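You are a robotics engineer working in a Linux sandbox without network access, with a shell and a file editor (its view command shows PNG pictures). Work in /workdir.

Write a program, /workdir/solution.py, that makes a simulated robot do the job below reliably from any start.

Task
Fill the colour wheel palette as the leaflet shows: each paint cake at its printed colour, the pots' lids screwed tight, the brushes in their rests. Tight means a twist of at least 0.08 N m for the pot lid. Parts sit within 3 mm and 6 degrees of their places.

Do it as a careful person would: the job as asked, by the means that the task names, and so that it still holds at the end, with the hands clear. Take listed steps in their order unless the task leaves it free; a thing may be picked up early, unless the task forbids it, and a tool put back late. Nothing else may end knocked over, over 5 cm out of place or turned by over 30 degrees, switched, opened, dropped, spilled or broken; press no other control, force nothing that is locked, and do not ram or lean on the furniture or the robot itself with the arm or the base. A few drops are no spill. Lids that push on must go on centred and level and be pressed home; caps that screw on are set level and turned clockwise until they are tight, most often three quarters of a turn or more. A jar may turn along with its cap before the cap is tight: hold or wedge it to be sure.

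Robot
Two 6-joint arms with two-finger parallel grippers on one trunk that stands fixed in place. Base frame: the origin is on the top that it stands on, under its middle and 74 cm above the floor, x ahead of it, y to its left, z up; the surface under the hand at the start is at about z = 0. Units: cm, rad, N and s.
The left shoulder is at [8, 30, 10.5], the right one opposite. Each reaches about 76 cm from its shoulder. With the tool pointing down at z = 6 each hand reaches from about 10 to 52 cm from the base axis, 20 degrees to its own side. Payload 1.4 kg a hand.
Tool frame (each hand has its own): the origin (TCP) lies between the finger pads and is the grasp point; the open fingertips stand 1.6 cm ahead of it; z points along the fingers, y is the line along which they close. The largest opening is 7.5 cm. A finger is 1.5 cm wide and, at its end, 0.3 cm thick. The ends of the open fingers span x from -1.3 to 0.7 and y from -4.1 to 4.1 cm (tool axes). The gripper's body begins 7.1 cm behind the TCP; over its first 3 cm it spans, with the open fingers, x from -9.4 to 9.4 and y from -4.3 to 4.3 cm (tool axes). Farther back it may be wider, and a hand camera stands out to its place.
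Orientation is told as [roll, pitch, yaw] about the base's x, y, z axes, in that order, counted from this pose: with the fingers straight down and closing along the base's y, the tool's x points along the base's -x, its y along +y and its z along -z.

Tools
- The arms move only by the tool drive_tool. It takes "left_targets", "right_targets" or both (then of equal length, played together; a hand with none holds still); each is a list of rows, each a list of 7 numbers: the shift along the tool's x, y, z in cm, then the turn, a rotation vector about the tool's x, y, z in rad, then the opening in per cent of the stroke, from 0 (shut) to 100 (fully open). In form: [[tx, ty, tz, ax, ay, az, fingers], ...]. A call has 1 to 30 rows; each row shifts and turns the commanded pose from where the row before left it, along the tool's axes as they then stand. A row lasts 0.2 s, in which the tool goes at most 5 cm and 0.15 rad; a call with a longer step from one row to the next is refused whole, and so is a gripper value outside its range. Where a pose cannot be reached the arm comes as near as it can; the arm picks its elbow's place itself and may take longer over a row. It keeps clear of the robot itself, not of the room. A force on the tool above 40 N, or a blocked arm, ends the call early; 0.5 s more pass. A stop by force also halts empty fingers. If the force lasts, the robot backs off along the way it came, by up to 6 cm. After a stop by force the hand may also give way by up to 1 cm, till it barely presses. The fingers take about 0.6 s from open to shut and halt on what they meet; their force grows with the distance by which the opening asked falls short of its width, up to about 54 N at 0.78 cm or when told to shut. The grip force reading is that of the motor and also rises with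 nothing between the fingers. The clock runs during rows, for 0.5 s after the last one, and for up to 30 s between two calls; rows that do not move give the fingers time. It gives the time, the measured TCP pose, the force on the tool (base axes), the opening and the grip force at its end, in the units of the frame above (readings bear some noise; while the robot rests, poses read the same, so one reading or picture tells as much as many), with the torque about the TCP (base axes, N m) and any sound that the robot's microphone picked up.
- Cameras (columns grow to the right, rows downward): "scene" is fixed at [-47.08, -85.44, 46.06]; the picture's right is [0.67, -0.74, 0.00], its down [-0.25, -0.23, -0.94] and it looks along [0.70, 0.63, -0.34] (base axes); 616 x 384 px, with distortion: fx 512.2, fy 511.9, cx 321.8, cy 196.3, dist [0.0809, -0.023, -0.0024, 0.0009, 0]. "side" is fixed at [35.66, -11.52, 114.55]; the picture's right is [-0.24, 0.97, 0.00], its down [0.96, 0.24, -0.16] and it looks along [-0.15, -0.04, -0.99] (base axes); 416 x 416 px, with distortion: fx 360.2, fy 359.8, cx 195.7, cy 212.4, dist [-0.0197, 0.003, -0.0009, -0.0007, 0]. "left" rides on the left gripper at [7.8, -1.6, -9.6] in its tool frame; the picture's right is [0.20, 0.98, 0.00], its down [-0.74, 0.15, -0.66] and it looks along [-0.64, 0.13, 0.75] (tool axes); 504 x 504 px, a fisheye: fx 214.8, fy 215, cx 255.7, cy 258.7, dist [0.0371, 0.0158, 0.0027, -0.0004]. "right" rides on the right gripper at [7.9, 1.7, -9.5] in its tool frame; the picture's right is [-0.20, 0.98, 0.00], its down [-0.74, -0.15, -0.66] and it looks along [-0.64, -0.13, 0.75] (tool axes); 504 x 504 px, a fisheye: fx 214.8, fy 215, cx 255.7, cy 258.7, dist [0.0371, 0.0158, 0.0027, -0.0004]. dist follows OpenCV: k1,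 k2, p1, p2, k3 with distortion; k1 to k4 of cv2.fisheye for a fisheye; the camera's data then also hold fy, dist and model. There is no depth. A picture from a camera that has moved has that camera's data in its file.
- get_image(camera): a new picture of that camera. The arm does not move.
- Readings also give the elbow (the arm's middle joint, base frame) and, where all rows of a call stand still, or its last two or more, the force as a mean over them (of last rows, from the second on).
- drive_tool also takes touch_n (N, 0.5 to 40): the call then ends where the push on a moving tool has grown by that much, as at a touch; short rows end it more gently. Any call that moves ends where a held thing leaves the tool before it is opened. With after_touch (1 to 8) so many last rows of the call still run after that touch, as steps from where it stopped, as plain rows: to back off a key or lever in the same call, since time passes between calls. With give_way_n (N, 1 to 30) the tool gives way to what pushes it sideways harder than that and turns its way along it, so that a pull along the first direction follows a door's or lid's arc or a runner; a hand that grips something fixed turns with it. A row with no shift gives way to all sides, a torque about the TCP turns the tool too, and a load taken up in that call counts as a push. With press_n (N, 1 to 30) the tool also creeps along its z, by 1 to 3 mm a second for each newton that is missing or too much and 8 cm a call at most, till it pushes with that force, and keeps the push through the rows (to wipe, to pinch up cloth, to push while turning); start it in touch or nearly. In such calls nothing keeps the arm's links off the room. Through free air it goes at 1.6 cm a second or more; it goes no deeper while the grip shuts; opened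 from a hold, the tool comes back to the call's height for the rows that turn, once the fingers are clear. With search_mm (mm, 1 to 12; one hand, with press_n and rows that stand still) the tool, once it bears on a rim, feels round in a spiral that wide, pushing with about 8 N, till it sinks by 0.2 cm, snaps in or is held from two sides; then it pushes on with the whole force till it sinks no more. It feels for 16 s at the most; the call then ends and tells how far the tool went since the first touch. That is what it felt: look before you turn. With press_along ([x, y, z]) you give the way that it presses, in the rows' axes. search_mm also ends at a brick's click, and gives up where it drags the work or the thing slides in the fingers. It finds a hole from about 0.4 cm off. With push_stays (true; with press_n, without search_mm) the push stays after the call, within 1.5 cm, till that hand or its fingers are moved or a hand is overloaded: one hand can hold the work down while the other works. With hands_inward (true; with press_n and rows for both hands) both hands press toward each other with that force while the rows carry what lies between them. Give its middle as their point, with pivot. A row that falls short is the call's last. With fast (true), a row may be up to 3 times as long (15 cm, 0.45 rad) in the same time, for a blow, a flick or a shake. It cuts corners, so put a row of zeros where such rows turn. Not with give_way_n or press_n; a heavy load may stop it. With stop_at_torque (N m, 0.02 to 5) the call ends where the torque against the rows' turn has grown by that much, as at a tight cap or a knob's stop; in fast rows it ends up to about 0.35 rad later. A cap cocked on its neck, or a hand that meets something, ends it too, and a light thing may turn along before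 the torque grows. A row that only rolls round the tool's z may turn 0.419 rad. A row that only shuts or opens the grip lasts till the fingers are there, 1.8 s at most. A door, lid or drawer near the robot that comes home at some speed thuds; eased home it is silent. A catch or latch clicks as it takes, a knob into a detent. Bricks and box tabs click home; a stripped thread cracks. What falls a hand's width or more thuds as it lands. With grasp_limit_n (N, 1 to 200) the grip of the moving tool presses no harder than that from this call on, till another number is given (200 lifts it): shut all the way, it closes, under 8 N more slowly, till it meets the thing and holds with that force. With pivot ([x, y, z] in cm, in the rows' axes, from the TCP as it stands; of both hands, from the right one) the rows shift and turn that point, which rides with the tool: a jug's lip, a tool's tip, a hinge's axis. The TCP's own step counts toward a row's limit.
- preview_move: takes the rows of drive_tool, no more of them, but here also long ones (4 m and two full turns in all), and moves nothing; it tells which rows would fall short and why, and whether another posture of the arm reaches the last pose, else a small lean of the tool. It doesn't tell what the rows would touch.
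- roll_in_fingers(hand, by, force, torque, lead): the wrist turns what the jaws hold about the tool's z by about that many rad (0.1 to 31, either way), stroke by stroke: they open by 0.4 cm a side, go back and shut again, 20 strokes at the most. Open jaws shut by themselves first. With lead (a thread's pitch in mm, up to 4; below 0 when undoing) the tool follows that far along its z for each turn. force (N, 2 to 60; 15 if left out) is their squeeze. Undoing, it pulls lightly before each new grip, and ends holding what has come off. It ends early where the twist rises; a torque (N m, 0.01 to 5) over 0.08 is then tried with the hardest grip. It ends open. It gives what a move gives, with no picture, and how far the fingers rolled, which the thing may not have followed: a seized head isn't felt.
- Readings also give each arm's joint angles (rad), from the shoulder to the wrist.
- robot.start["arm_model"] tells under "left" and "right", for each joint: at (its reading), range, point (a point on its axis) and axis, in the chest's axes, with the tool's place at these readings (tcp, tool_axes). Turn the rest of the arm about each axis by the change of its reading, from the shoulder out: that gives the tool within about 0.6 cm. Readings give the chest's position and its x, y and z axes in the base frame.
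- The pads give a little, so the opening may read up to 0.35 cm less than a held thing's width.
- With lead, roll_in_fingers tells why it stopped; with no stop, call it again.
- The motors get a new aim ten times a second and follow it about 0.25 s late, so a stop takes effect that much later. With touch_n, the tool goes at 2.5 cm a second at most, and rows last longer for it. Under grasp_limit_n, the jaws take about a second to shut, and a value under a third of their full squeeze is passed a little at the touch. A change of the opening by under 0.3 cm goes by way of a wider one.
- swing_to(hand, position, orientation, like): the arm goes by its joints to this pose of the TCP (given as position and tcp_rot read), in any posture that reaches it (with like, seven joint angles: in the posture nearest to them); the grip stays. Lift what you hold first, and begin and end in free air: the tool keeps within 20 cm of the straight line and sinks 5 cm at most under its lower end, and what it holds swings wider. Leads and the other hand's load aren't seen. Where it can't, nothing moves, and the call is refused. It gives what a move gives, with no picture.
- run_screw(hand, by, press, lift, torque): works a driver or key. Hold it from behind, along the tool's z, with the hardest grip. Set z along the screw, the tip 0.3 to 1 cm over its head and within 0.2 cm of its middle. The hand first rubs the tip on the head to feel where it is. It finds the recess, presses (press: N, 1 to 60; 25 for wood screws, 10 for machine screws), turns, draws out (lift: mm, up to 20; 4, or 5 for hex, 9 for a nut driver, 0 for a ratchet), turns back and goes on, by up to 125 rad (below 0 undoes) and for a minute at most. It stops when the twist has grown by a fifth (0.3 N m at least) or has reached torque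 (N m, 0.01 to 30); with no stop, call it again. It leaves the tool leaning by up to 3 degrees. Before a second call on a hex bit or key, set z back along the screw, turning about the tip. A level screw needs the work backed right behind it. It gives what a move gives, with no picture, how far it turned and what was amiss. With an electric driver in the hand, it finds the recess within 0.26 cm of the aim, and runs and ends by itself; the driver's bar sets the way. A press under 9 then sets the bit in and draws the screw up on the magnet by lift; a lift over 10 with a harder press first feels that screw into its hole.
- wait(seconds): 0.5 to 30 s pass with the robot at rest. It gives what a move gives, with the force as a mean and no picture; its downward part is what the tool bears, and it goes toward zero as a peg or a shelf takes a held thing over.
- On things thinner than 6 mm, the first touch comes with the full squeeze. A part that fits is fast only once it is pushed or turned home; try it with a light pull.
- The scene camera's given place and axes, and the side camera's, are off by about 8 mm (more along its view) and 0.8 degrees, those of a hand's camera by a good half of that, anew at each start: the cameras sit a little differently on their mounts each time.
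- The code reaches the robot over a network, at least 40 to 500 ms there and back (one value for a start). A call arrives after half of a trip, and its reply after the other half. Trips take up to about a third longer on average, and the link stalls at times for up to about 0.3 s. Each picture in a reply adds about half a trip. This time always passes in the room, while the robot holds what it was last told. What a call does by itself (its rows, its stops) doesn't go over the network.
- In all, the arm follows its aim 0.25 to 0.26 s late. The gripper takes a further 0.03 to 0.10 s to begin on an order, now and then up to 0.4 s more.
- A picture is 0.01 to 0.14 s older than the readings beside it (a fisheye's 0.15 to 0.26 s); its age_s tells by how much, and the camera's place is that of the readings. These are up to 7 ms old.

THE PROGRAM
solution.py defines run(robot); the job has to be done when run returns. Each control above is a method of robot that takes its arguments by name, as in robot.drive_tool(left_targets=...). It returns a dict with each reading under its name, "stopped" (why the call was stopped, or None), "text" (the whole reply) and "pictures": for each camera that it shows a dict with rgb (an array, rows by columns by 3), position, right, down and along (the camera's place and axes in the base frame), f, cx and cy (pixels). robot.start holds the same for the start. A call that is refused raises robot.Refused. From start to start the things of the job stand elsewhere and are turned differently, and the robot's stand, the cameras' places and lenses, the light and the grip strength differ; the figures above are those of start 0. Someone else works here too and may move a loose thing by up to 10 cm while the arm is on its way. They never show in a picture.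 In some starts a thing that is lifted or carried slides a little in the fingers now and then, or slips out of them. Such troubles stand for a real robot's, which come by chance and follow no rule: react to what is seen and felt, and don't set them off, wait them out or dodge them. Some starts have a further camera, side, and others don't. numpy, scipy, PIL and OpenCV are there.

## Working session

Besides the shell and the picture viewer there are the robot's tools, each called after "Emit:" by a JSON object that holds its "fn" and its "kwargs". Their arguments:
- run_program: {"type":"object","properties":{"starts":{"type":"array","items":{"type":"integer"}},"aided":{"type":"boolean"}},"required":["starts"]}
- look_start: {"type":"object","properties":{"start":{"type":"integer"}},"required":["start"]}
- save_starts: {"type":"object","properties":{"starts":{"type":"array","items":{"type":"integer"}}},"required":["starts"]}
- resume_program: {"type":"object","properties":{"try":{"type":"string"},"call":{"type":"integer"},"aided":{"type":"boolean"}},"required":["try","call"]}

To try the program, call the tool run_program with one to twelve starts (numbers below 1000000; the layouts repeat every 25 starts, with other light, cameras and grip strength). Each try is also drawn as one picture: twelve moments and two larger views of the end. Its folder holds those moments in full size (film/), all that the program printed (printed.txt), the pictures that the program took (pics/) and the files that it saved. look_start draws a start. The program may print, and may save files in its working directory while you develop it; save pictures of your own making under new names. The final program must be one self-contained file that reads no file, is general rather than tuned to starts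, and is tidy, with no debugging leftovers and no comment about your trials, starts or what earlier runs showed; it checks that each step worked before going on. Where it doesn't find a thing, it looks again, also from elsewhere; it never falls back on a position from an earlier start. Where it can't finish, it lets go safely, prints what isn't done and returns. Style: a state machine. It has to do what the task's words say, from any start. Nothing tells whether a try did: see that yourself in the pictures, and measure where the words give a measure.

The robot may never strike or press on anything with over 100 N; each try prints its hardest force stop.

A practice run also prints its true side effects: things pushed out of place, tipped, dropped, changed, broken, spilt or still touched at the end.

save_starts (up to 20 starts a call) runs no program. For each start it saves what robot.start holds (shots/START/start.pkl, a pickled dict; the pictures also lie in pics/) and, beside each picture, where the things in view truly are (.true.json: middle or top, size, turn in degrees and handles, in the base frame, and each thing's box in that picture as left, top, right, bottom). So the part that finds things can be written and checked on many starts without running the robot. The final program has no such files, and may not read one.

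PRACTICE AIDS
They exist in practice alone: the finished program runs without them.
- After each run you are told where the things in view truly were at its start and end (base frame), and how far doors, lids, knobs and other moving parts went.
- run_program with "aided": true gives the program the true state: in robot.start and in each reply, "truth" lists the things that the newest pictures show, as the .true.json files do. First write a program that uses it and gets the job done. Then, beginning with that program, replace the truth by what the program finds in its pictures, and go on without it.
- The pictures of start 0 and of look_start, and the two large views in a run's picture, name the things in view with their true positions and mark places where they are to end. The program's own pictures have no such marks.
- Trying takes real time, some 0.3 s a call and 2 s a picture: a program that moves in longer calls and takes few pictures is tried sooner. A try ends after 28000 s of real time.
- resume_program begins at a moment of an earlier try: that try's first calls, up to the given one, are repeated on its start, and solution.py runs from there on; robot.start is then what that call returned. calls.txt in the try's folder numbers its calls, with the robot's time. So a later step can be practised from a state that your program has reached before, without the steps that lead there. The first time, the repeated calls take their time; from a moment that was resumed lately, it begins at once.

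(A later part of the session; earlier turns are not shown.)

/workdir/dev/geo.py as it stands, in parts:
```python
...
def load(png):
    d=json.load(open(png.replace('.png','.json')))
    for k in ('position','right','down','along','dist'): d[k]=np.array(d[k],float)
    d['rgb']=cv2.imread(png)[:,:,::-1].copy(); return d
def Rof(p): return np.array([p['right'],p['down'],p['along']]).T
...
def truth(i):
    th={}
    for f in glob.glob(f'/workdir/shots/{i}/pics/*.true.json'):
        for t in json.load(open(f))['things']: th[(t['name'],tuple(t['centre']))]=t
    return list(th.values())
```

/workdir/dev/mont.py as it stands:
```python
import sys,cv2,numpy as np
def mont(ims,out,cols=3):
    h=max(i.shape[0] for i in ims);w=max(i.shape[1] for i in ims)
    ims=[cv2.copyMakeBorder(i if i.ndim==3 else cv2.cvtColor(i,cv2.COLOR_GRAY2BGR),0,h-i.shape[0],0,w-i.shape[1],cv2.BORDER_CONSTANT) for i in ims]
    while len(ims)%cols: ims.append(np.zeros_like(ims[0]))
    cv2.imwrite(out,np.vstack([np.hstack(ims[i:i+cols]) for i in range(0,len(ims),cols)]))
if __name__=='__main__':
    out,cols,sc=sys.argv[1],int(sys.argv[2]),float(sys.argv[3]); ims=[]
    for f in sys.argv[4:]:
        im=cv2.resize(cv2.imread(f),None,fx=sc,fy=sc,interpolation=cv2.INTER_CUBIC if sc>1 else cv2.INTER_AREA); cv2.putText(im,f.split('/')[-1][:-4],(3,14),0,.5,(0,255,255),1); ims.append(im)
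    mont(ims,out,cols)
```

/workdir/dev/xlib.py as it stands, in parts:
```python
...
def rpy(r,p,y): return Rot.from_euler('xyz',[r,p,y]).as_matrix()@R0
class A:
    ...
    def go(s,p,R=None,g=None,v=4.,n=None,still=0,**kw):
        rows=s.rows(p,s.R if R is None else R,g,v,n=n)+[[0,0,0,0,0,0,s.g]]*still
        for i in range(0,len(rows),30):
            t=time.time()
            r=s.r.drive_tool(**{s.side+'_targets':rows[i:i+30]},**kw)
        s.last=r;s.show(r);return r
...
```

View /workdir/v/a.png

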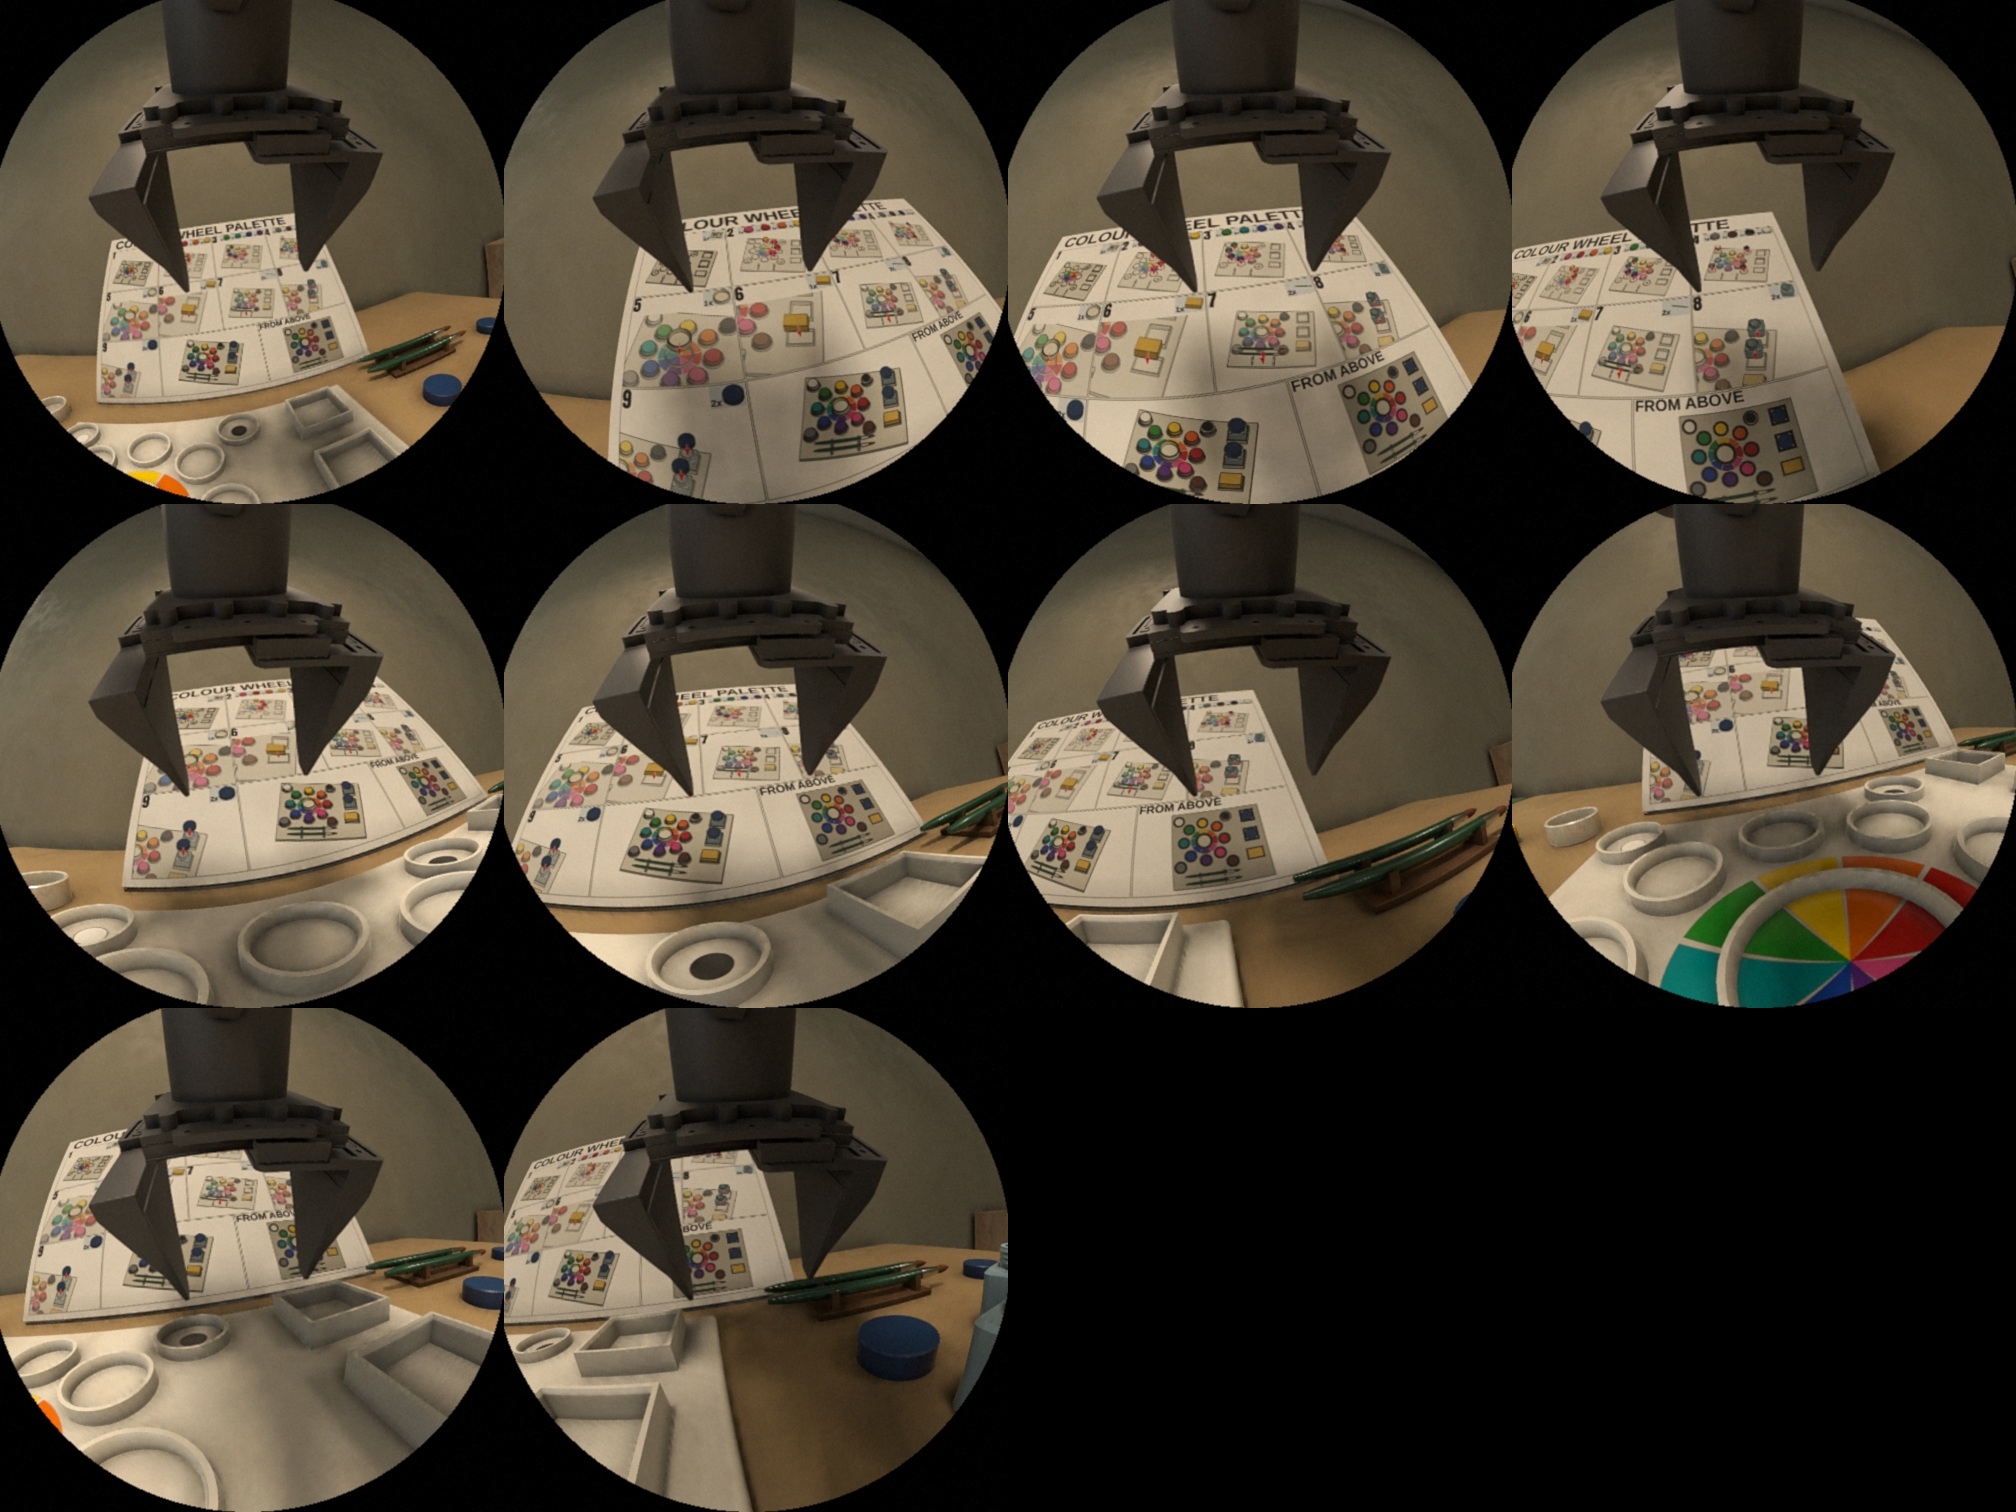

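```bash
cd /workdir; cat dev/xlib.py > solution.py; cat >> solution.py <<'EOF'
def run(robot):
    R=A(robot,'right')
    R.go([25,-55,15],rpy(0,-0.3,0))
    R.go([34,-22,20],rpy(0,-0.5,0))
    R.go([45,-22,28],rpy(0,-1.2,0))
    for z,x,p in ((30,63,-1.3),(21,57,-1.2),(12,52,-1.15)):
        for y in (-6,-16,-26,-36):
            R.go([x,y,z],rpy(0,p,0),still=2); robot.get_image(camera='right')
        R.go([x-6,y,z],R.R)
EOF
```

```text
(no output)
```

Emit:
{"fn": "run_program", "kwargs": {"starts": [0]}}

```text
start 0: the program ran to its end; ended at 36 s after 30 calls; force stops 0; side effects: none; picture: runs/004_start0/film.png
truly, at the start (base frame, cm): colour wheel palette middle [31.7, -18.6, 1.3], turned -88.0 degrees; yellow paint cake middle [44.3, 13.0, 0.9], turned 129.0 degrees; orange paint cake middle [29.4, 6.1, 0.9], turned -100.0 degrees; red paint cake middle [13.3, -38.4, 0.9], turned -7.0 degrees; pink paint cake middle [24.4, 23.9, 0.9], turned 141.0 degrees; purple paint cake middle [15.5, 21.6, 0.9], turned -1.0 degrees; blue paint cake middle [14.9, 11.1, 0.9], turned 111.0 degrees; teal paint cake middle [22.0, -45.0, 0.9], turned 97.0 degrees; green paint cake middle [13.3, -49.4, 0.9], turned 43.0 degrees; white paint cake middle [37.2, 2.8, 0.9], turned -62.0 degrees; black paint cake middle [37.4, 10.0, 0.9], turned 84.0 degrees; brown paint cake middle [23.0, 15.2, 0.9], turned -107.0 degrees; grey paint cake middle [10.5, -4.7, 0.9], turned -102.0 degrees; mixing dish middle [47.2, 4.7, 1.0], turned -122.0 degrees; water pot middle [31.4, -44.6, 2.5], turned -94.0 degrees; water pot middle [34.0, -51.2, 2.5], turned -87.0 degrees
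truly, at the end (base frame, cm): colour wheel palette middle [31.7, -18.6, 1.3], turned -88.0 degrees; yellow paint cake middle [44.3, 13.0, 0.9], turned 129.0 degrees; orange paint cake middle [29.4, 6.1, 0.9], turned -100.0 degrees; red paint cake middle [13.3, -38.4, 0.9], turned -7.0 degrees; pink paint cake middle [24.4, 23.9, 0.9], turned 141.0 degrees; purple paint cake middle [15.5, 21.6, 0.9], turned -1.0 degrees; blue paint cake middle [14.9, 11.1, 0.9], turned 111.0 degrees; teal paint cake middle [22.0, -45.0, 0.9], turned 97.0 degrees; green paint cake middle [13.3, -49.4, 0.9], turned 43.0 degrees; white paint cake middle [37.2, 2.8, 0.9], turned -62.0 degrees; black paint cake middle [37.4, 10.0, 0.9], turned 84.0 degrees; brown paint cake middle [23.0, 15.2, 0.9], turned -107.0 degrees; grey paint cake middle [10.5, -4.7, 0.9], turned -102.0 degrees; mixing dish middle [47.2, 4.7, 1.0], turned -122.0 degrees; water pot middle [31.4, -44.6, 2.5], turned -94.0 degrees; water pot middle [34.0, -51.2, 2.5], turned -87.0 degrees
 -3.3, 1.8] T [-0.01, 0.1, 0.04] op 7.49 0.2 stop None []
right t 3.9 cmd [ 34. -22.  20.] err [-0.87  0.09 -0.49] rot [0.2 1.4 2.4] F [-1.3, -1.5, -2.8] T [0.02, 0.06, 0.03] op 7.49 0.1 stop None []
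right t 5.6 cmd [ 45. -22.  28.] err [-0.47  0.37 -0.96] rot [0.3 3.3 0.5] F [3.4, 1.8, 3.6] T [0.07, 0.08, 0.01] op 7.49 0.1 stop None []
right t 8.1 cmd [63. -6. 30.] err [ 0.08 -0.03  0.48] rot [ 0.4 -0.6  0.7] F [-6.5, -4.6, -5.3] T [0.01, -0.04, 0.05] op 7.49 0.1 stop None []
right t 10.1 cmd [ 63. -16.  30.] err [ 0.4  -0.24 -1.  ] rot [-0.   1.2 -0.9] F [5.5, 1.9, 3.3] T [0.01, 0.09, -0.07] op 7.49 0.1 stop None []
right t 12.1 cmd [ 63. -26.  30.] err [ 0.38 -0.11 -1.18] rot [ 0.2  1.5 -0.9] F [7.1, 0.6, 3.9] T [-0.03, 0.08, -0.08] op 7.49 0.1 stop None []
right t 14.1 cmd [ 63. -36.  30.] err [ 0.1  -0.11 -1.35] rot [ 0.6  1.6 -1. ] F [-1.3, 1.9, -1.8] T [0.02, 0.02, -0.04] op 7.49 0.0 stop None []
right t 15.4 cmd [ 57. -36.  30.] err [ 0.36  0.14 -0.02] rot [ 0.5  0.7 -0.5] F [3.2, -0.2, 3.2] T [0.05, 0.08, -0.07] op 7.49 0.0 stop None []
right t 18.1 cmd [57. -6. 21.] err [-0.43  0.5   0.09] rot [ 0.  -0.2  1. ] F [-3.9, -4.0, -2.9] T [0.02, 0.0, 0.05] op 7.49 0.1 stop None []
right t 20.1 cmd [ 57. -16.  21.] err [ 0.05  0.03 -0.7 ] rot [-0.3  1.1 -1. ] F [5.5, 2.3, 1.6] T [-0.03, 0.1, -0.05] op 7.49 0.0 stop None []
right t 22.1 cmd [ 57. -26.  21.] err [ 0.11 -0.09 -0.64] rot [ 0.   1.3 -1.1] F [4.5, 0.5, 1.4] T [-0.01, 0.1, -0.08] op 7.49 0.1 stop None []
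right t 24.1 cmd [ 57. -36.  21.] err [-0.13 -0.12 -0.7 ] rot [ 0.3  1.3 -1. ] F [1.6, -0.2, 0.0] T [0.02, 0.07, -0.05] op 7.49 0.0 stop None []
right t 25.4 cmd [ 51. -36.  21.] err [ 0.34 -0.07  0.37] rot [ 0.1 -0.1 -0.9] F [2.5, 0.6, 2.4] T [0.03, 0.07, -0.06] op 7.49 0.1 stop None []
right t 28.1 cmd [52. -6. 12.] err [-0.56  0.18 -0.12] rot [-0.1  0.4  1. ] F [-4.5, -3.1, -0.3] T [-0.01, -0.02, 0.06] op 7.49 0.1 stop None []
right t 30.1 cmd [ 52. -16.  12.] err [ 0.05 -0.07 -0.7 ] rot [-0.2  1.1 -0.9] F [3.8, 2.0, 0.1] T [-0.02, 0.07, -0.05] op 7.49 0.0 stop None []
right t 32.1 cmd [ 52. -26.  12.] err [ 0.18 -0.13 -0.65] rot [ 0.1  1.3 -0.9] F [3.6, 1.3, 0.0] T [0.0, 0.1, -0.07] op 7.49 0.0 stop None []
right t 34.1 cmd [ 52. -36.  12.] err [-0.3  -0.08 -0.34] rot [ 0.4  0.9 -0.9] F [-0.5, 1.2, -0.7] T [0.03, 0.0, -0.07] op 7.49 0.1 stop None []
right t 35.4 cmd [ 46. -36.  12.] err [0.6  0.05 0.64] rot [ 0.1 -1.  -0.7] F [2.7, 0.4, 0.4] T [0.02, -0.02, -0.05] op 7.49 0.0 stop None []
```

```bash
cd /workdir; cat >> dev/geo.py <<'EOF'
def proj(p,P):
    c=(np.asarray(P,float)-p['position'])@Rof(p)
    r=np.hypot(c[...,0],c[...,1])+1e-12
    if p['model']=='fisheye':
        t=np.arctan2(r,c[...,2]);k=p['dist'];t2=t*t
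        s=t*(1+t2*(k[0]+t2*(k[1]+t2*(k[2]+t2*k[3]))))/r
        return np.stack([p['cx']+p['f']*c[...,0]*s,p['cy']+p['fy']*c[...,1]*s],-1)
    x=c[...,0]/c[...,2];y=c[...,1]/c[...,2];k=p['dist'];r2=x*x+y*y;s=1+r2*(k[0]+r2*(k[1]+r2*k[4]))
    return np.stack([p['cx']+p['f']*(x*s+2*k[2]*x*y+k[3]*(r2+2*x*x)),p['cy']+p['fy']*(y*s+k[2]*(r2+2*y*y)+2*k[3]*x*y)],-1)
def plane(p,o,u,v,w,h,s):
    a,b=np.meshgrid(np.arange(0,w,1/s),np.arange(0,h,1/s))
    uv=proj(p,np.array(o)+a[...,None]*np.array(u)+b[...,None]*np.array(v)).astype(np.float32)
    return cv2.remap(p['rgb'][:,:,::-1],uv[...,0],uv[...,1],cv2.INTER_CUBIC)
EOF
python3 - <<'EOF'
import sys,glob,cv2; sys.path.insert(0,'/workdir/dev')
from mont import mont
from geo import *
fs=sorted(glob.glob('/workdir/runs/004_start0/pics/*right.png'))[1:]
v=np.array([-15.5,0,-25]);v/=np.linalg.norm(v);top=np.array([66.5,0,25.])
ims=[]
for i,f in enumerate(fs):
    p=load(f);r=i//4;c=i%4
    if r==1: continue
    ims.append(plane(p,top+np.array([0,2-10.3*c,0])+v*(0,8,17.5)[r],[0,-1,0],v,15,14,32))
mont(ims,'/workdir/v/a.png',4)
EOF
```

```text
(no output)
```

View /workdir/v/a.png

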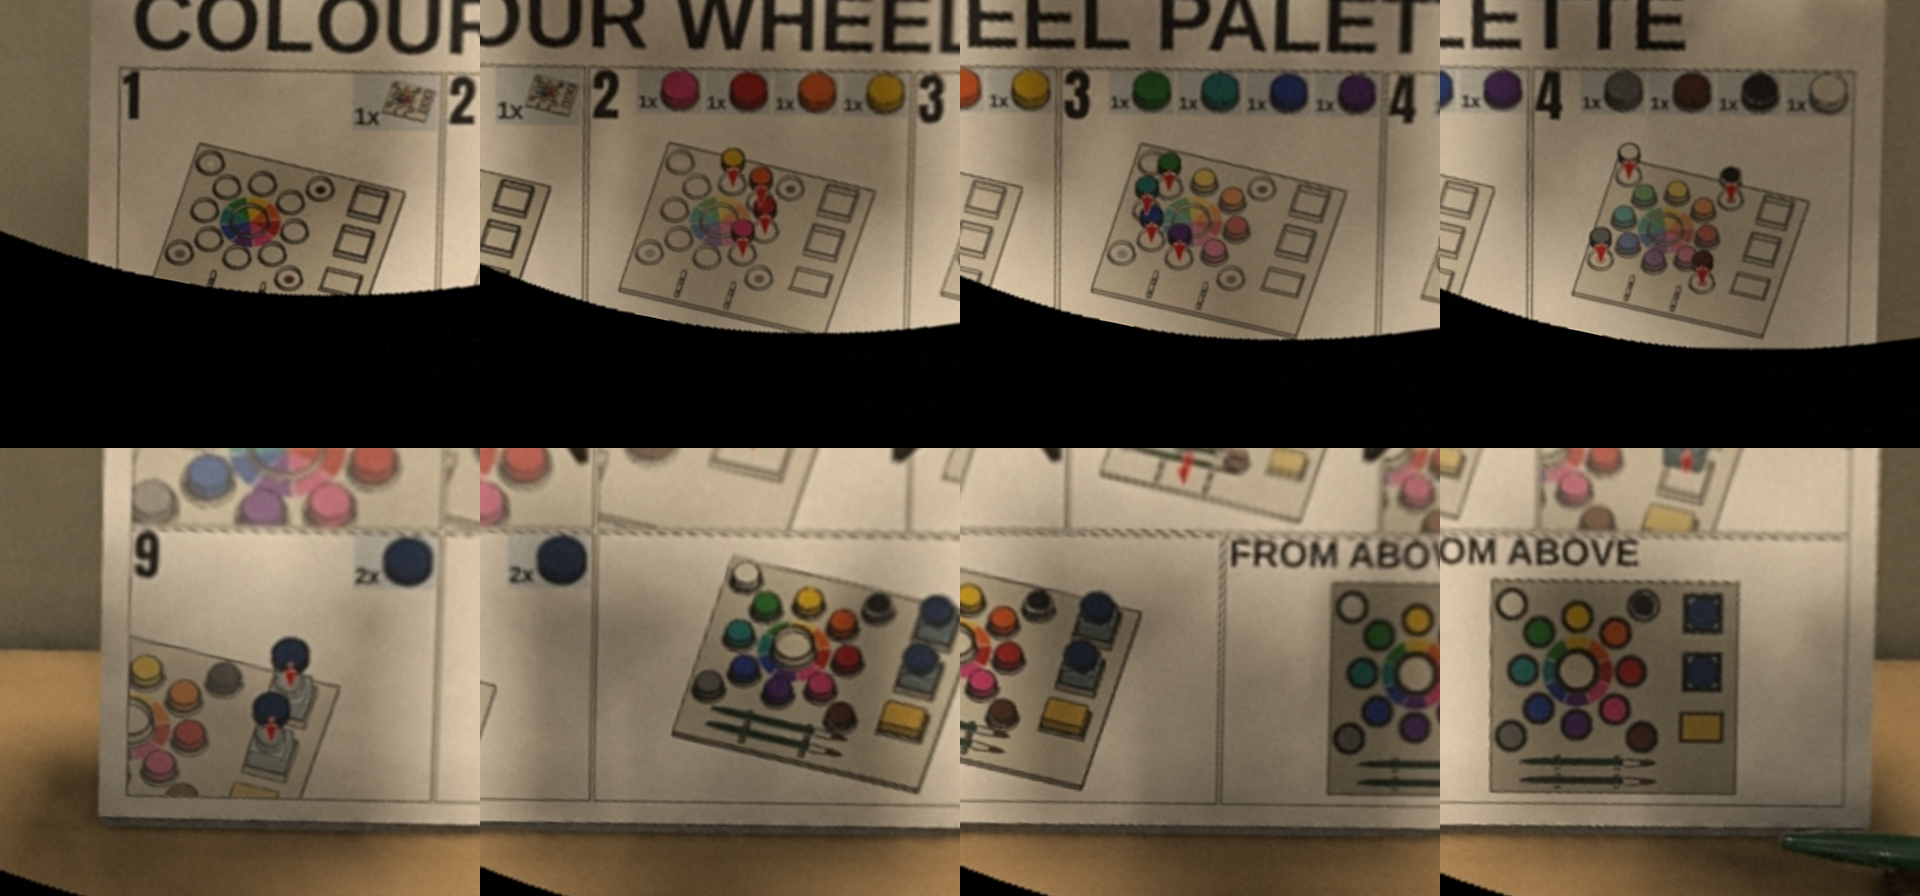

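```bash
cd /workdir; python3 - <<'EOF'
import sys,glob,cv2; sys.path.insert(0,'/workdir/dev')
from mont import mont
fs=sorted(glob.glob('/workdir/runs/003_start0/pics/*right.png'))[12:]
mont([cv2.resize(cv2.rotate(cv2.imread(f),cv2.ROTATE_180)[170:],None,fx=1.3,fy=1.3,interpolation=cv2.INTER_CUBIC) for f in fs],'/workdir/v/a.png',3)
EOF
```

```text
(no output)
```

View /workdir/v/a.png

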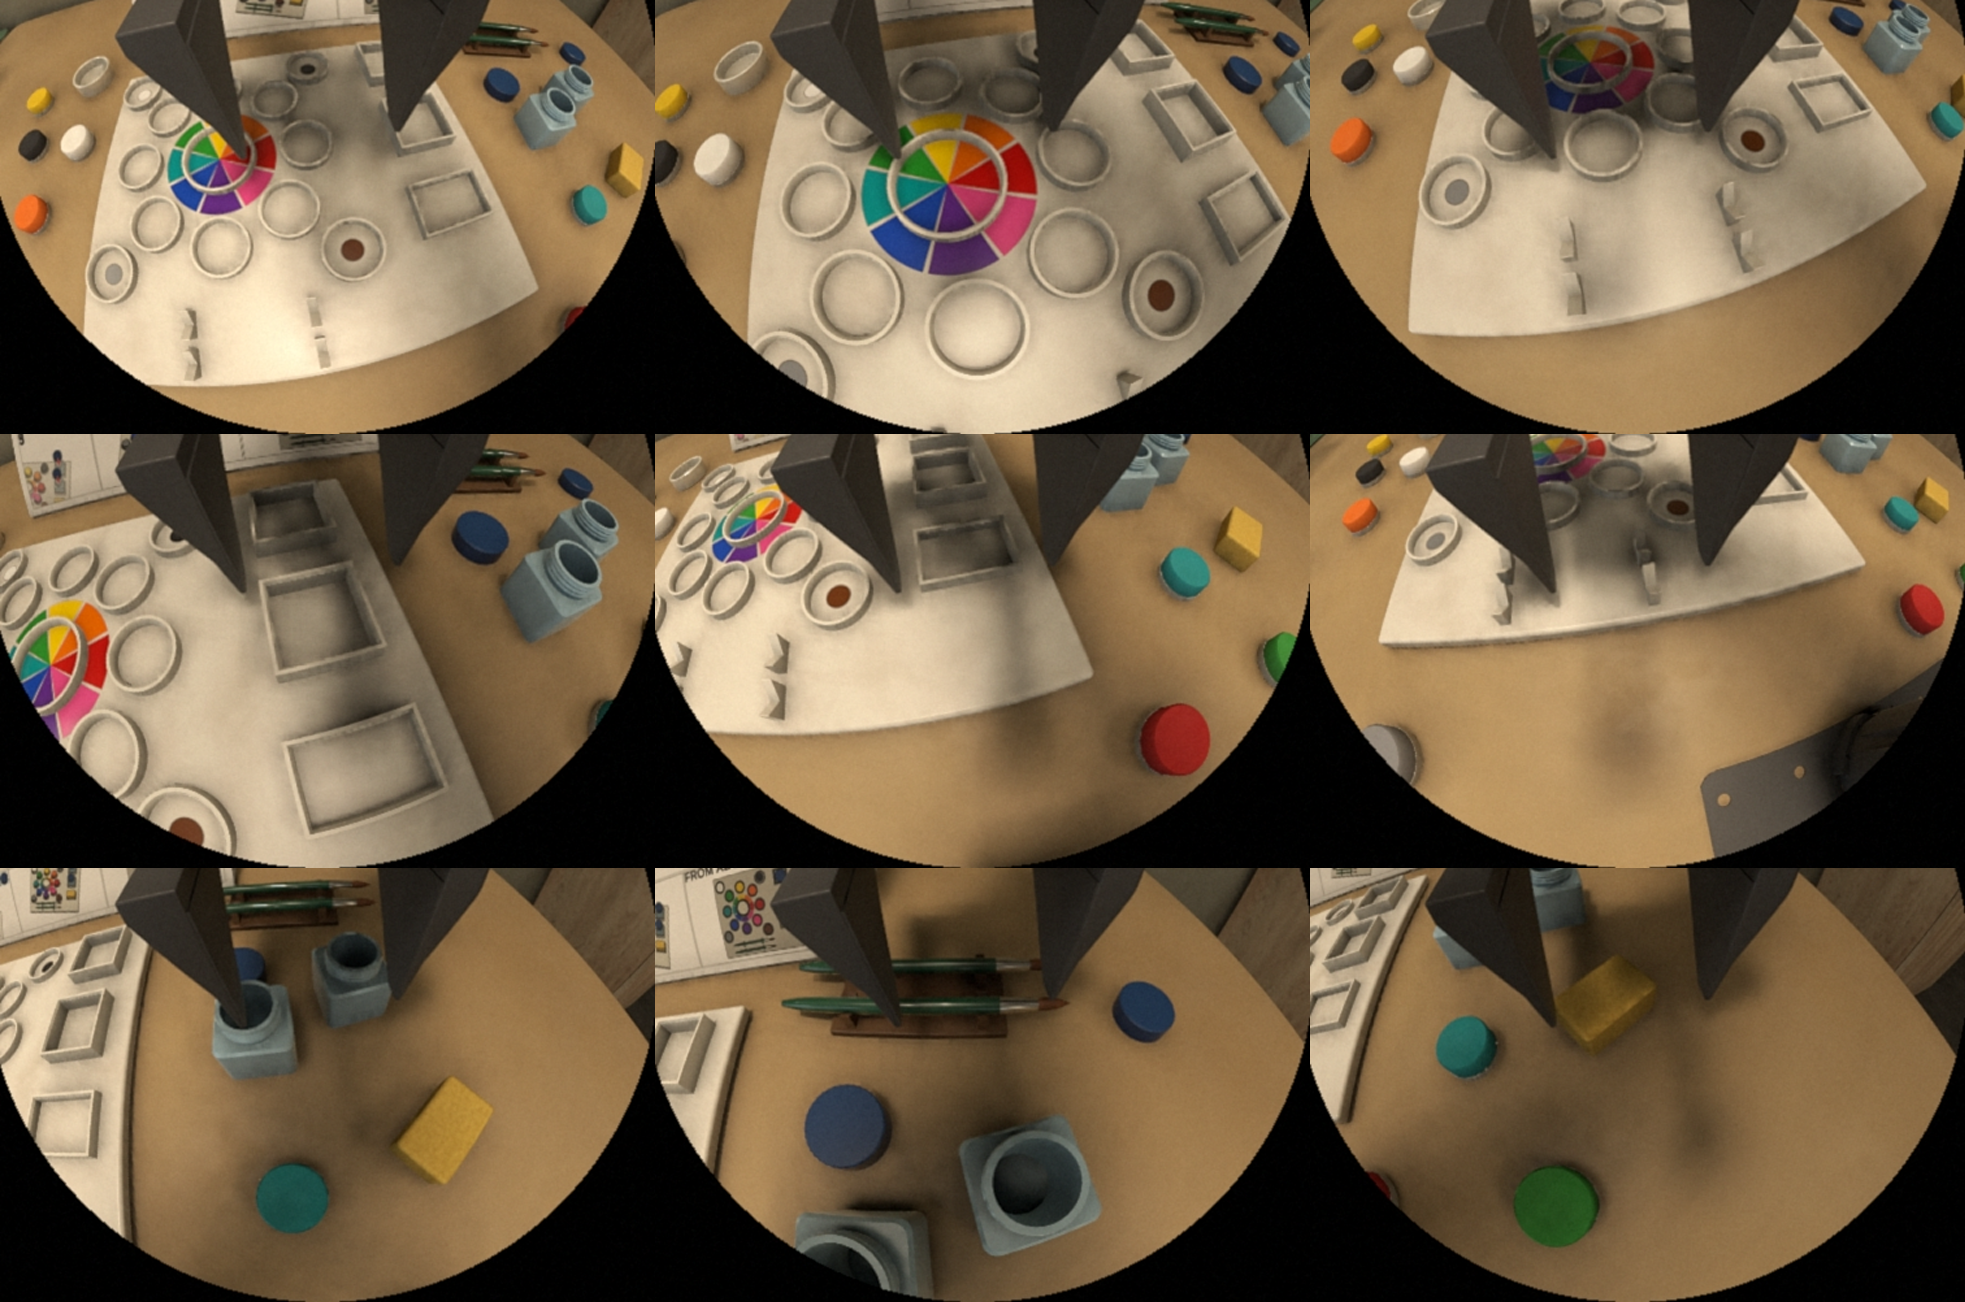

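```bash
cd /workdir; python3 - <<'EOF'
import sys; sys.path.insert(0,'/workdir/dev')
from geo import *
from mont import mont
ims=[]
for i in [2,11,27,36-25]:
    if i==11 and len(ims)==3: break
    p=load(f'/workdir/shots/{i}/pics/000_side.png')
    im=plane(p,[90,45,1.5],[0,-1,0],[-1,0,0],120,110,5.4)
    for b in (30,-30):
        for r in (45,60,70): cv2.circle(im,(int((45-b)*5.4),int(84*5.4)),int(r*5.4),(255,255,0),1)
    ims.append(im)
mont(ims,'/workdir/v/a.png',3)
for i in range(25):
    p=load(f'/workdir/shots/{i}/pics/000_side.png')
    im=plane(p,[90,45,1.8],[0,-1,0],[-1,0,0],135,110,4)
    h=cv2.cvtColor(cv2.GaussianBlur(im,(0,0),1),cv2.COLOR_BGR2HSV)
    out=[]
    for nm,m in (('lid',(h[...,0]>100)&(h[...,0]<125)&(h[...,1]>70)&(h[...,2]>35)),('yel',(h[...,0]>17)&(h[...,0]<27)&(h[...,1]>170)&(h[...,2]>80)),('grn',(h[...,0]>32)&(h[...,0]<85)&(h[...,1]>50)&(h[...,2]<80))):
        m=cv2.morphologyEx(m.astype('u1'),cv2.MORPH_CLOSE,np.ones((9,9)) if nm=='grn' else np.ones((3,3)))
        n,l,s,c=cv2.connectedComponentsWithStats(m)
        for k in range(1,n):
            x,y=90-c[k][1]/4,45-c[k][0]/4
            if s[k,4]>(130 if nm!='grn' else 230) and y<-22 and s[k,4]<2000: out.append('%s(%.0f,%.0f)r%.0f'%(nm,x,y,np.hypot(x-6,y+30)))
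    T=truth(i); far=[(t['name'].split()[0],t['centre'][:2],round(min(np.hypot(t['centre'][0]-6,t['centre'][1]-b) for b in(30,-30)))) for t in T if 'pal' not in t['name']]
    print(i,' '.join(out),[f for f in far if f[2]>42 or f[2]<14 or f[1][0]<9])
EOF
```

```text
0 lid(41,-61)r47 yel(23,-53)r28 grn(45,-47)r43 [('red', [13.3, -38.4], 11), ('purple', [15.5, 21.6], 13), ('mixing', [47.2, 4.7], 48)]
1  [('mixing', [57.1, 15.8], 53)]
2 yel(79,-39)r73 [('pink', [2.5, 16.5], 14), ('purple', [-10.8, 1.7], 33), ('blue', [6.9, -7.0], 23), ('green', [49.8, -59.4], 53), ('brown', [8.8, 2.9], 27), ('mixing', [-2.7, -14.8], 18), ('water', [50.7, -37.1], 45), ('water', [53.1, -47.9], 50)]
3 lid(42,-47)r40 lid(29,-60)r37 yel(18,-65)r37 grn(54,-53)r53 [('yellow', [47.5, 7.7], 47), ('red', [12.3, -40.7], 12), ('grey', [7.6, -7.5], 23), ('mixing', [42.7, -1.2], 47), ('water', [40.7, -55.9], 43)]
4  [('black', [48.0, 22.9], 43)]
5 lid(48,-55)r49 [('red', [14.2, -22.6], 11), ('purple', [13.1, 21.8], 11), ('mixing', [48.7, 16.8], 45)]
6 lid(44,-50)r43 lid(39,-59)r44 grn(55,-54)r54 [('yellow', [45.0, 0.6], 49), ('teal', [7.9, -54.1], 24), ('black', [49.2, 7.3], 49), ('grey', [4.8, -13.8], 16)]
7 lid(41,-42)r37 lid(34,-61)r42 grn(48,-51)r47 [('purple', [5.7, 11.7], 18), ('teal', [7.7, -47.4], 17), ('white', [40.0, 3.2], 43), ('mixing', [52.2, 11.1], 50)]
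8 lid(37,-55)r39 yel(18,-65)r37 [('yellow', [46.3, 2.0], 49), ('white', [38.1, -0.1], 44), ('grey', [4.8, -9.9], 20), ('mixing', [44.8, 10.0], 44)]
9 yel(34,-57)r39 [('black', [47.6, 8.7], 47), ('mixing', [59.0, 13.3], 56)]
10  [('red', [10.2, -17.6], 13), ('teal', [16.3, -30.8], 10)]
11 lid(74,-31)r68 yel(56,-46)r53 grn(66,-23)r60 [('pink', [12.4, 20.7], 11), ('purple', [-0.2, 11.5], 20), ('teal', [55.0, -38.6], 50), ('mixing', [-1.6, -14.5], 17), ('water', [49.0, -31.9], 43), ('water', [61.6, -34.8], 56)]
12 lid(34,-44)r31 lid(32,-67)r45 yel(52,-55)r52 grn(41,-55)r43 [('red', [6.6, -43.9], 14), ('purple', [10.0, 17.2], 13), ('grey', [8.3, -10.7], 19), ('mixing', [45.0, 5.9], 46)]
13 lid(41,-45)r38 lid(37,-59)r43 grn(50,-52)r49 []
14 yel(34,-48)r33 grn(46,-41)r42 [('red', [11.2, -19.2], 12), ('purple', [14.6, 26.2], 9), ('mixing', [4.4, 14.8], 15)]
15 lid(40,-57)r44 yel(31,-62)r40 [('yellow', [39.5, 2.2], 44), ('red', [6.3, -41.9], 12), ('purple', [4.0, 11.3], 19), ('teal', [-2.1, -36.4], 10), ('green', [6.3, -56.8], 27), ('black', [46.8, 16.7], 43)]
16 lid(35,-47)r33 grn(44,-54)r45 [('purple', [11.5, 21.8], 10), ('teal', [2.4, -42.7], 13), ('green', [3.8, -56.3], 26)]
17 yel(38,-71)r52 [('red', [5.0, -47.4], 17), ('purple', [7.4, 8.6], 21), ('teal', [8.6, -60.8], 31), ('green', [14.4, -71.7], 43), ('white', [39.7, -1.6], 44), ('black', [46.0, 9.4], 45), ('mixing', [0.0, -12.6], 18)]
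18 yel(39,-50)r39 [('red', [11.7, -17.8], 13), ('blue', [14.4, 21.7], 12), ('teal', [16.8, -30.0], 11), ('black', [50.6, 23.2], 45)]
19 lid(37,-44)r34 lid(36,-54)r38 yel(62,-46)r59 [('yellow', [45.3, 3.9], 47), ('purple', [8.2, 7.0], 23), ('green', [33.3, -65.5], 45)]
20 yel(33,-64)r44 []
21 lid(34,-46)r32 [('teal', [9.1, -41.8], 12), ('mixing', [43.8, 7.9], 44)]
22 lid(39,-43)r35 lid(35,-55)r38 grn(51,-50)r49 [('purple', [15.0, 23.3], 11), ('teal', [6.1, -42.4], 12), ('green', [33.1, -65.6], 45)]
23 lid(39,-38)r34 lid(35,-47)r33 [('purple', [14.8, 40.0], 13), ('mixing', [49.2, 18.4], 45)]
24 lid(37,-49)r37 lid(36,-41)r32 grn(47,-48)r45 [('black', [50.5, 13.2], 48), ('mixing', [44.1, 4.3], 46)]
```

View /workdir/v/a.png

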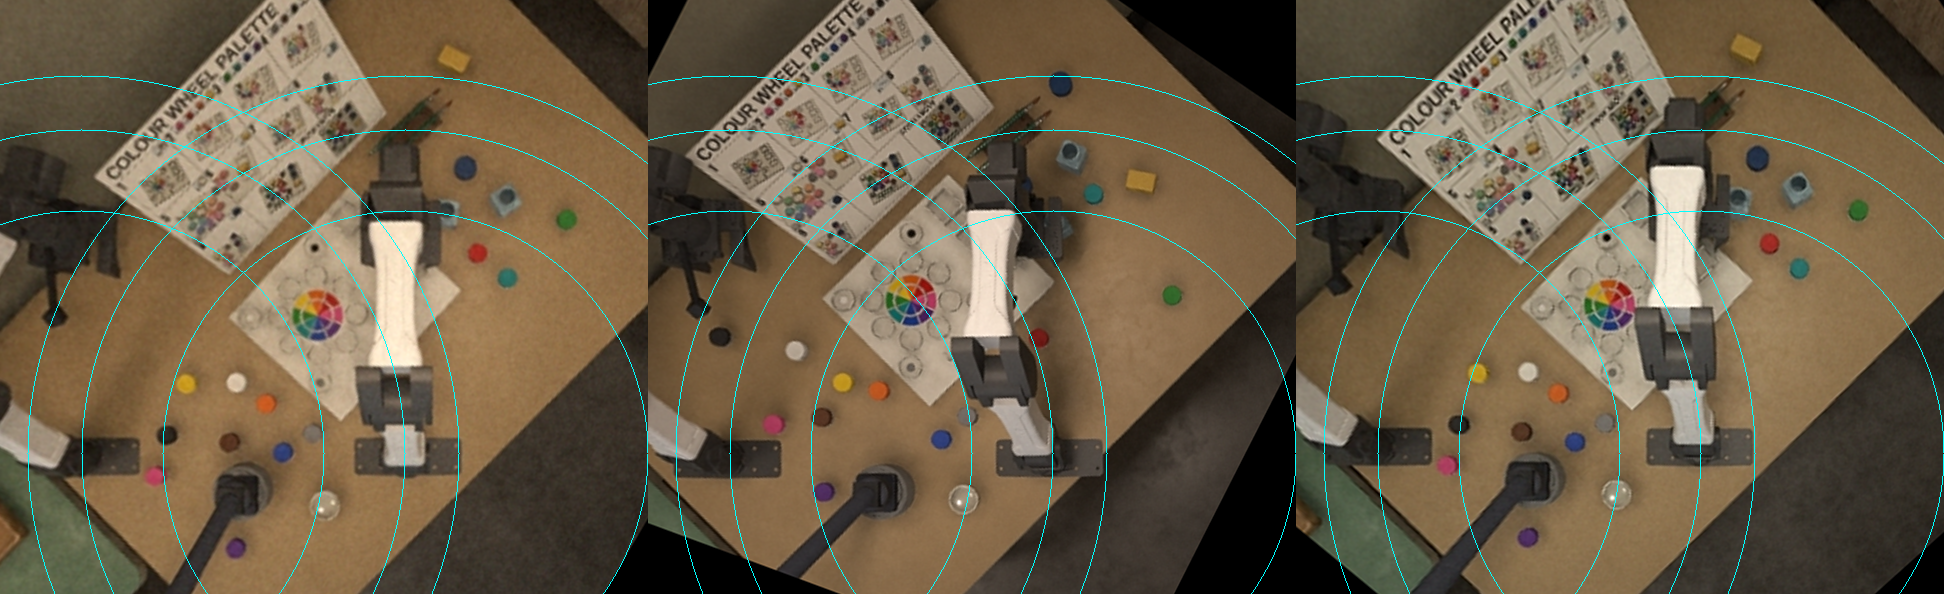

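```bash
cd /workdir; cat > dev/kin0.py <<'EOF'
import numpy as np
from scipy.spatial.transform import Rotation as Rot
def rx(a): return Rot.from_rotvec([a,0,0]).as_matrix()
def ry(a): return Rot.from_rotvec([0,a,0]).as_matrix()
def rz(a): return Rot.from_rotvec([0,0,a]).as_matrix()
GEO=[2.0,10.5,26.4,25.22,-0.2402,7.44,16.53,4.36]
def canon(side,j):
    s=1 if side=='right' else -1
    return np.array([s*j[0],j[1],j[3],j[4],s*(j[5]-np.pi/2),s*j[6]])
def fk(side,q,G=GEO):
    b=np.array([6,-30 if side=='right' else 30,0.]);Z=rz(q[0])
    e=lambda a:np.array([np.sin(a),0,np.cos(a)])
    t=q[1]+q[2]+q[3]
    W=b+Z@(np.array([G[0],0,G[1]])+G[2]*e(q[1])+G[3]*e(q[1]+q[2]+G[4])+G[5]*e(t))
    R=Z@ry(t)@rx(q[4])@rz(q[5])
    return W+R@np.array([G[7],0,G[6]]),R
EOF
cat > dev/log.py <<'EOF'
import pickle as _pk, time as _tm
class Logged:
    def __init__(s,r): s._r=r; s.log=[]; s.start=r.start; s.Refused=r.Refused; s.log.append(('start',{},s._cl(r.start)))
    def _cl(s,r): return {k:(v if k!='pictures' else {c:{a:b for a,b in p.items() if a!='rgb'} for c,p in v.items()}) for k,v in r.items()}
    def __getattr__(s,n):
        f=getattr(s._r,n)
        def g(**kw):
            r=f(**kw); s.log.append((n,kw,s._cl(r))); return r
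        return g
    def note(s,*a): s.log.append(('note',a,None))
    def save(s): _pk.dump(s.log,open('log.pkl','wb'))
EOF
cat dev/xlib.py dev/log.py > solution.py; cat >> solution.py <<'EOF'
def run(robot):
    robot=Logged(robot)
    try: main(robot)
    finally: robot.save()
def main(robot):
    pal=[t for t in robot.start['truth'] if 'palette' in t['name']][0]; c=np.array(pal['centre'])
    R=A(robot,'right');L=A(robot,'left');rng=np.random.default_rng(int(abs(c[0]*c[1]*100)))
    def go(a,p,Rm,**kw):
        r=a.go(p,Rm,**kw); robot.note('cmd',a.side,a.p.copy(),a.R.copy())
        if 'out of reach' in r['text']:
            print(r['text'].split('elbow')[-1]); a.p=np.array(r[a.side+'_position']); a.R=rpy(*r[a.side+'_tcp_rot'])
    def ori(side,p,pitch,roll):
        b=np.array([6,-30 if side=='right' else 30]);phi=np.arctan2(p[1]-b[1],p[0]-b[0])
        return rpy(0,-pitch,phi)@Rot.from_rotvec([0,0,roll]).as_matrix()
    p=[32,-32,12];go(R,p,ori('right',p,.1,0))
    for i in range(16):
        p=c+[rng.uniform(-8,9),rng.uniform(-12,10),0];p[2]=rng.uniform(6,11)
        r=np.hypot(p[0]-6,p[1]+30)
        go(R,p,ori('right',p,max(0,(r-34)*.035)+rng.uniform(0,.1),rng.uniform(-1.2,1.2)*(i%3>0)),g=[100,70,50,25,0,100][i%6],still=2)
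        robot.get_image(camera='right')
    # friction test
    p0=c+[0,0,0];p0[2]=7;Rm=ori('right',p0,.15,0);go(R,p0,Rm)
    for ax in range(3):
        for k in (1,2,3,4,3,2,1,0,-1,-2,-1,0):
            go(R,p0+np.eye(3)[ax]*k*.3,Rm)
    p=[20,-50,12];go(R,p,ori('right',p,0,0))
    p=[30,15,12];go(L,p,ori('left',p,0.1,0))
    for i in range(6):
        p=c+[rng.uniform(-8,6),rng.uniform(8,16),0];p[2]=rng.uniform(7,11)
        r=np.hypot(p[0]-6,p[1]-30)
        go(L,p,ori('left',p,max(0,(r-34)*.03)+rng.uniform(0,.1),rng.uniform(-.8,.8)*(i%3>0)),g=[100,70,50,25,0,100][i%6],still=2)
        robot.get_image(camera='left')
EOF
python3 - <<'EOF'
import sys,pickle; sys.path.insert(0,'/workdir/dev')
from kin0 import *
from xlib import rpy
for i in (0,2):
  s=pickle.load(open(f'/workdir/shots/{i}/start.pkl','rb'))
  for sd in ('left','right'):
    p,R=fk(sd,canon(sd,s[sd+'_joint angles'])); print(p-s[sd+'_position'],Rot.from_matrix(R.T@rpy(*s[sd+'_tcp_rot'])).as_rotvec())
EOF
```

```text
[ 0.04295431 -0.01734704  0.05981463] [-0.00063829  0.00143213 -0.00101481]
[-0.00120166  0.01350139  0.05075313] [-2.14492088e-05 -1.28925643e-03 -2.00961725e-03]
[ 0.0618481  -0.00879661  0.04739775] [-0.00170021  0.00062829 -0.00200362]
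[0.01600292 0.01157612 0.03053833] [-4.85378542e-04 -5.47143151e-04 -8.92528319e-06]
```

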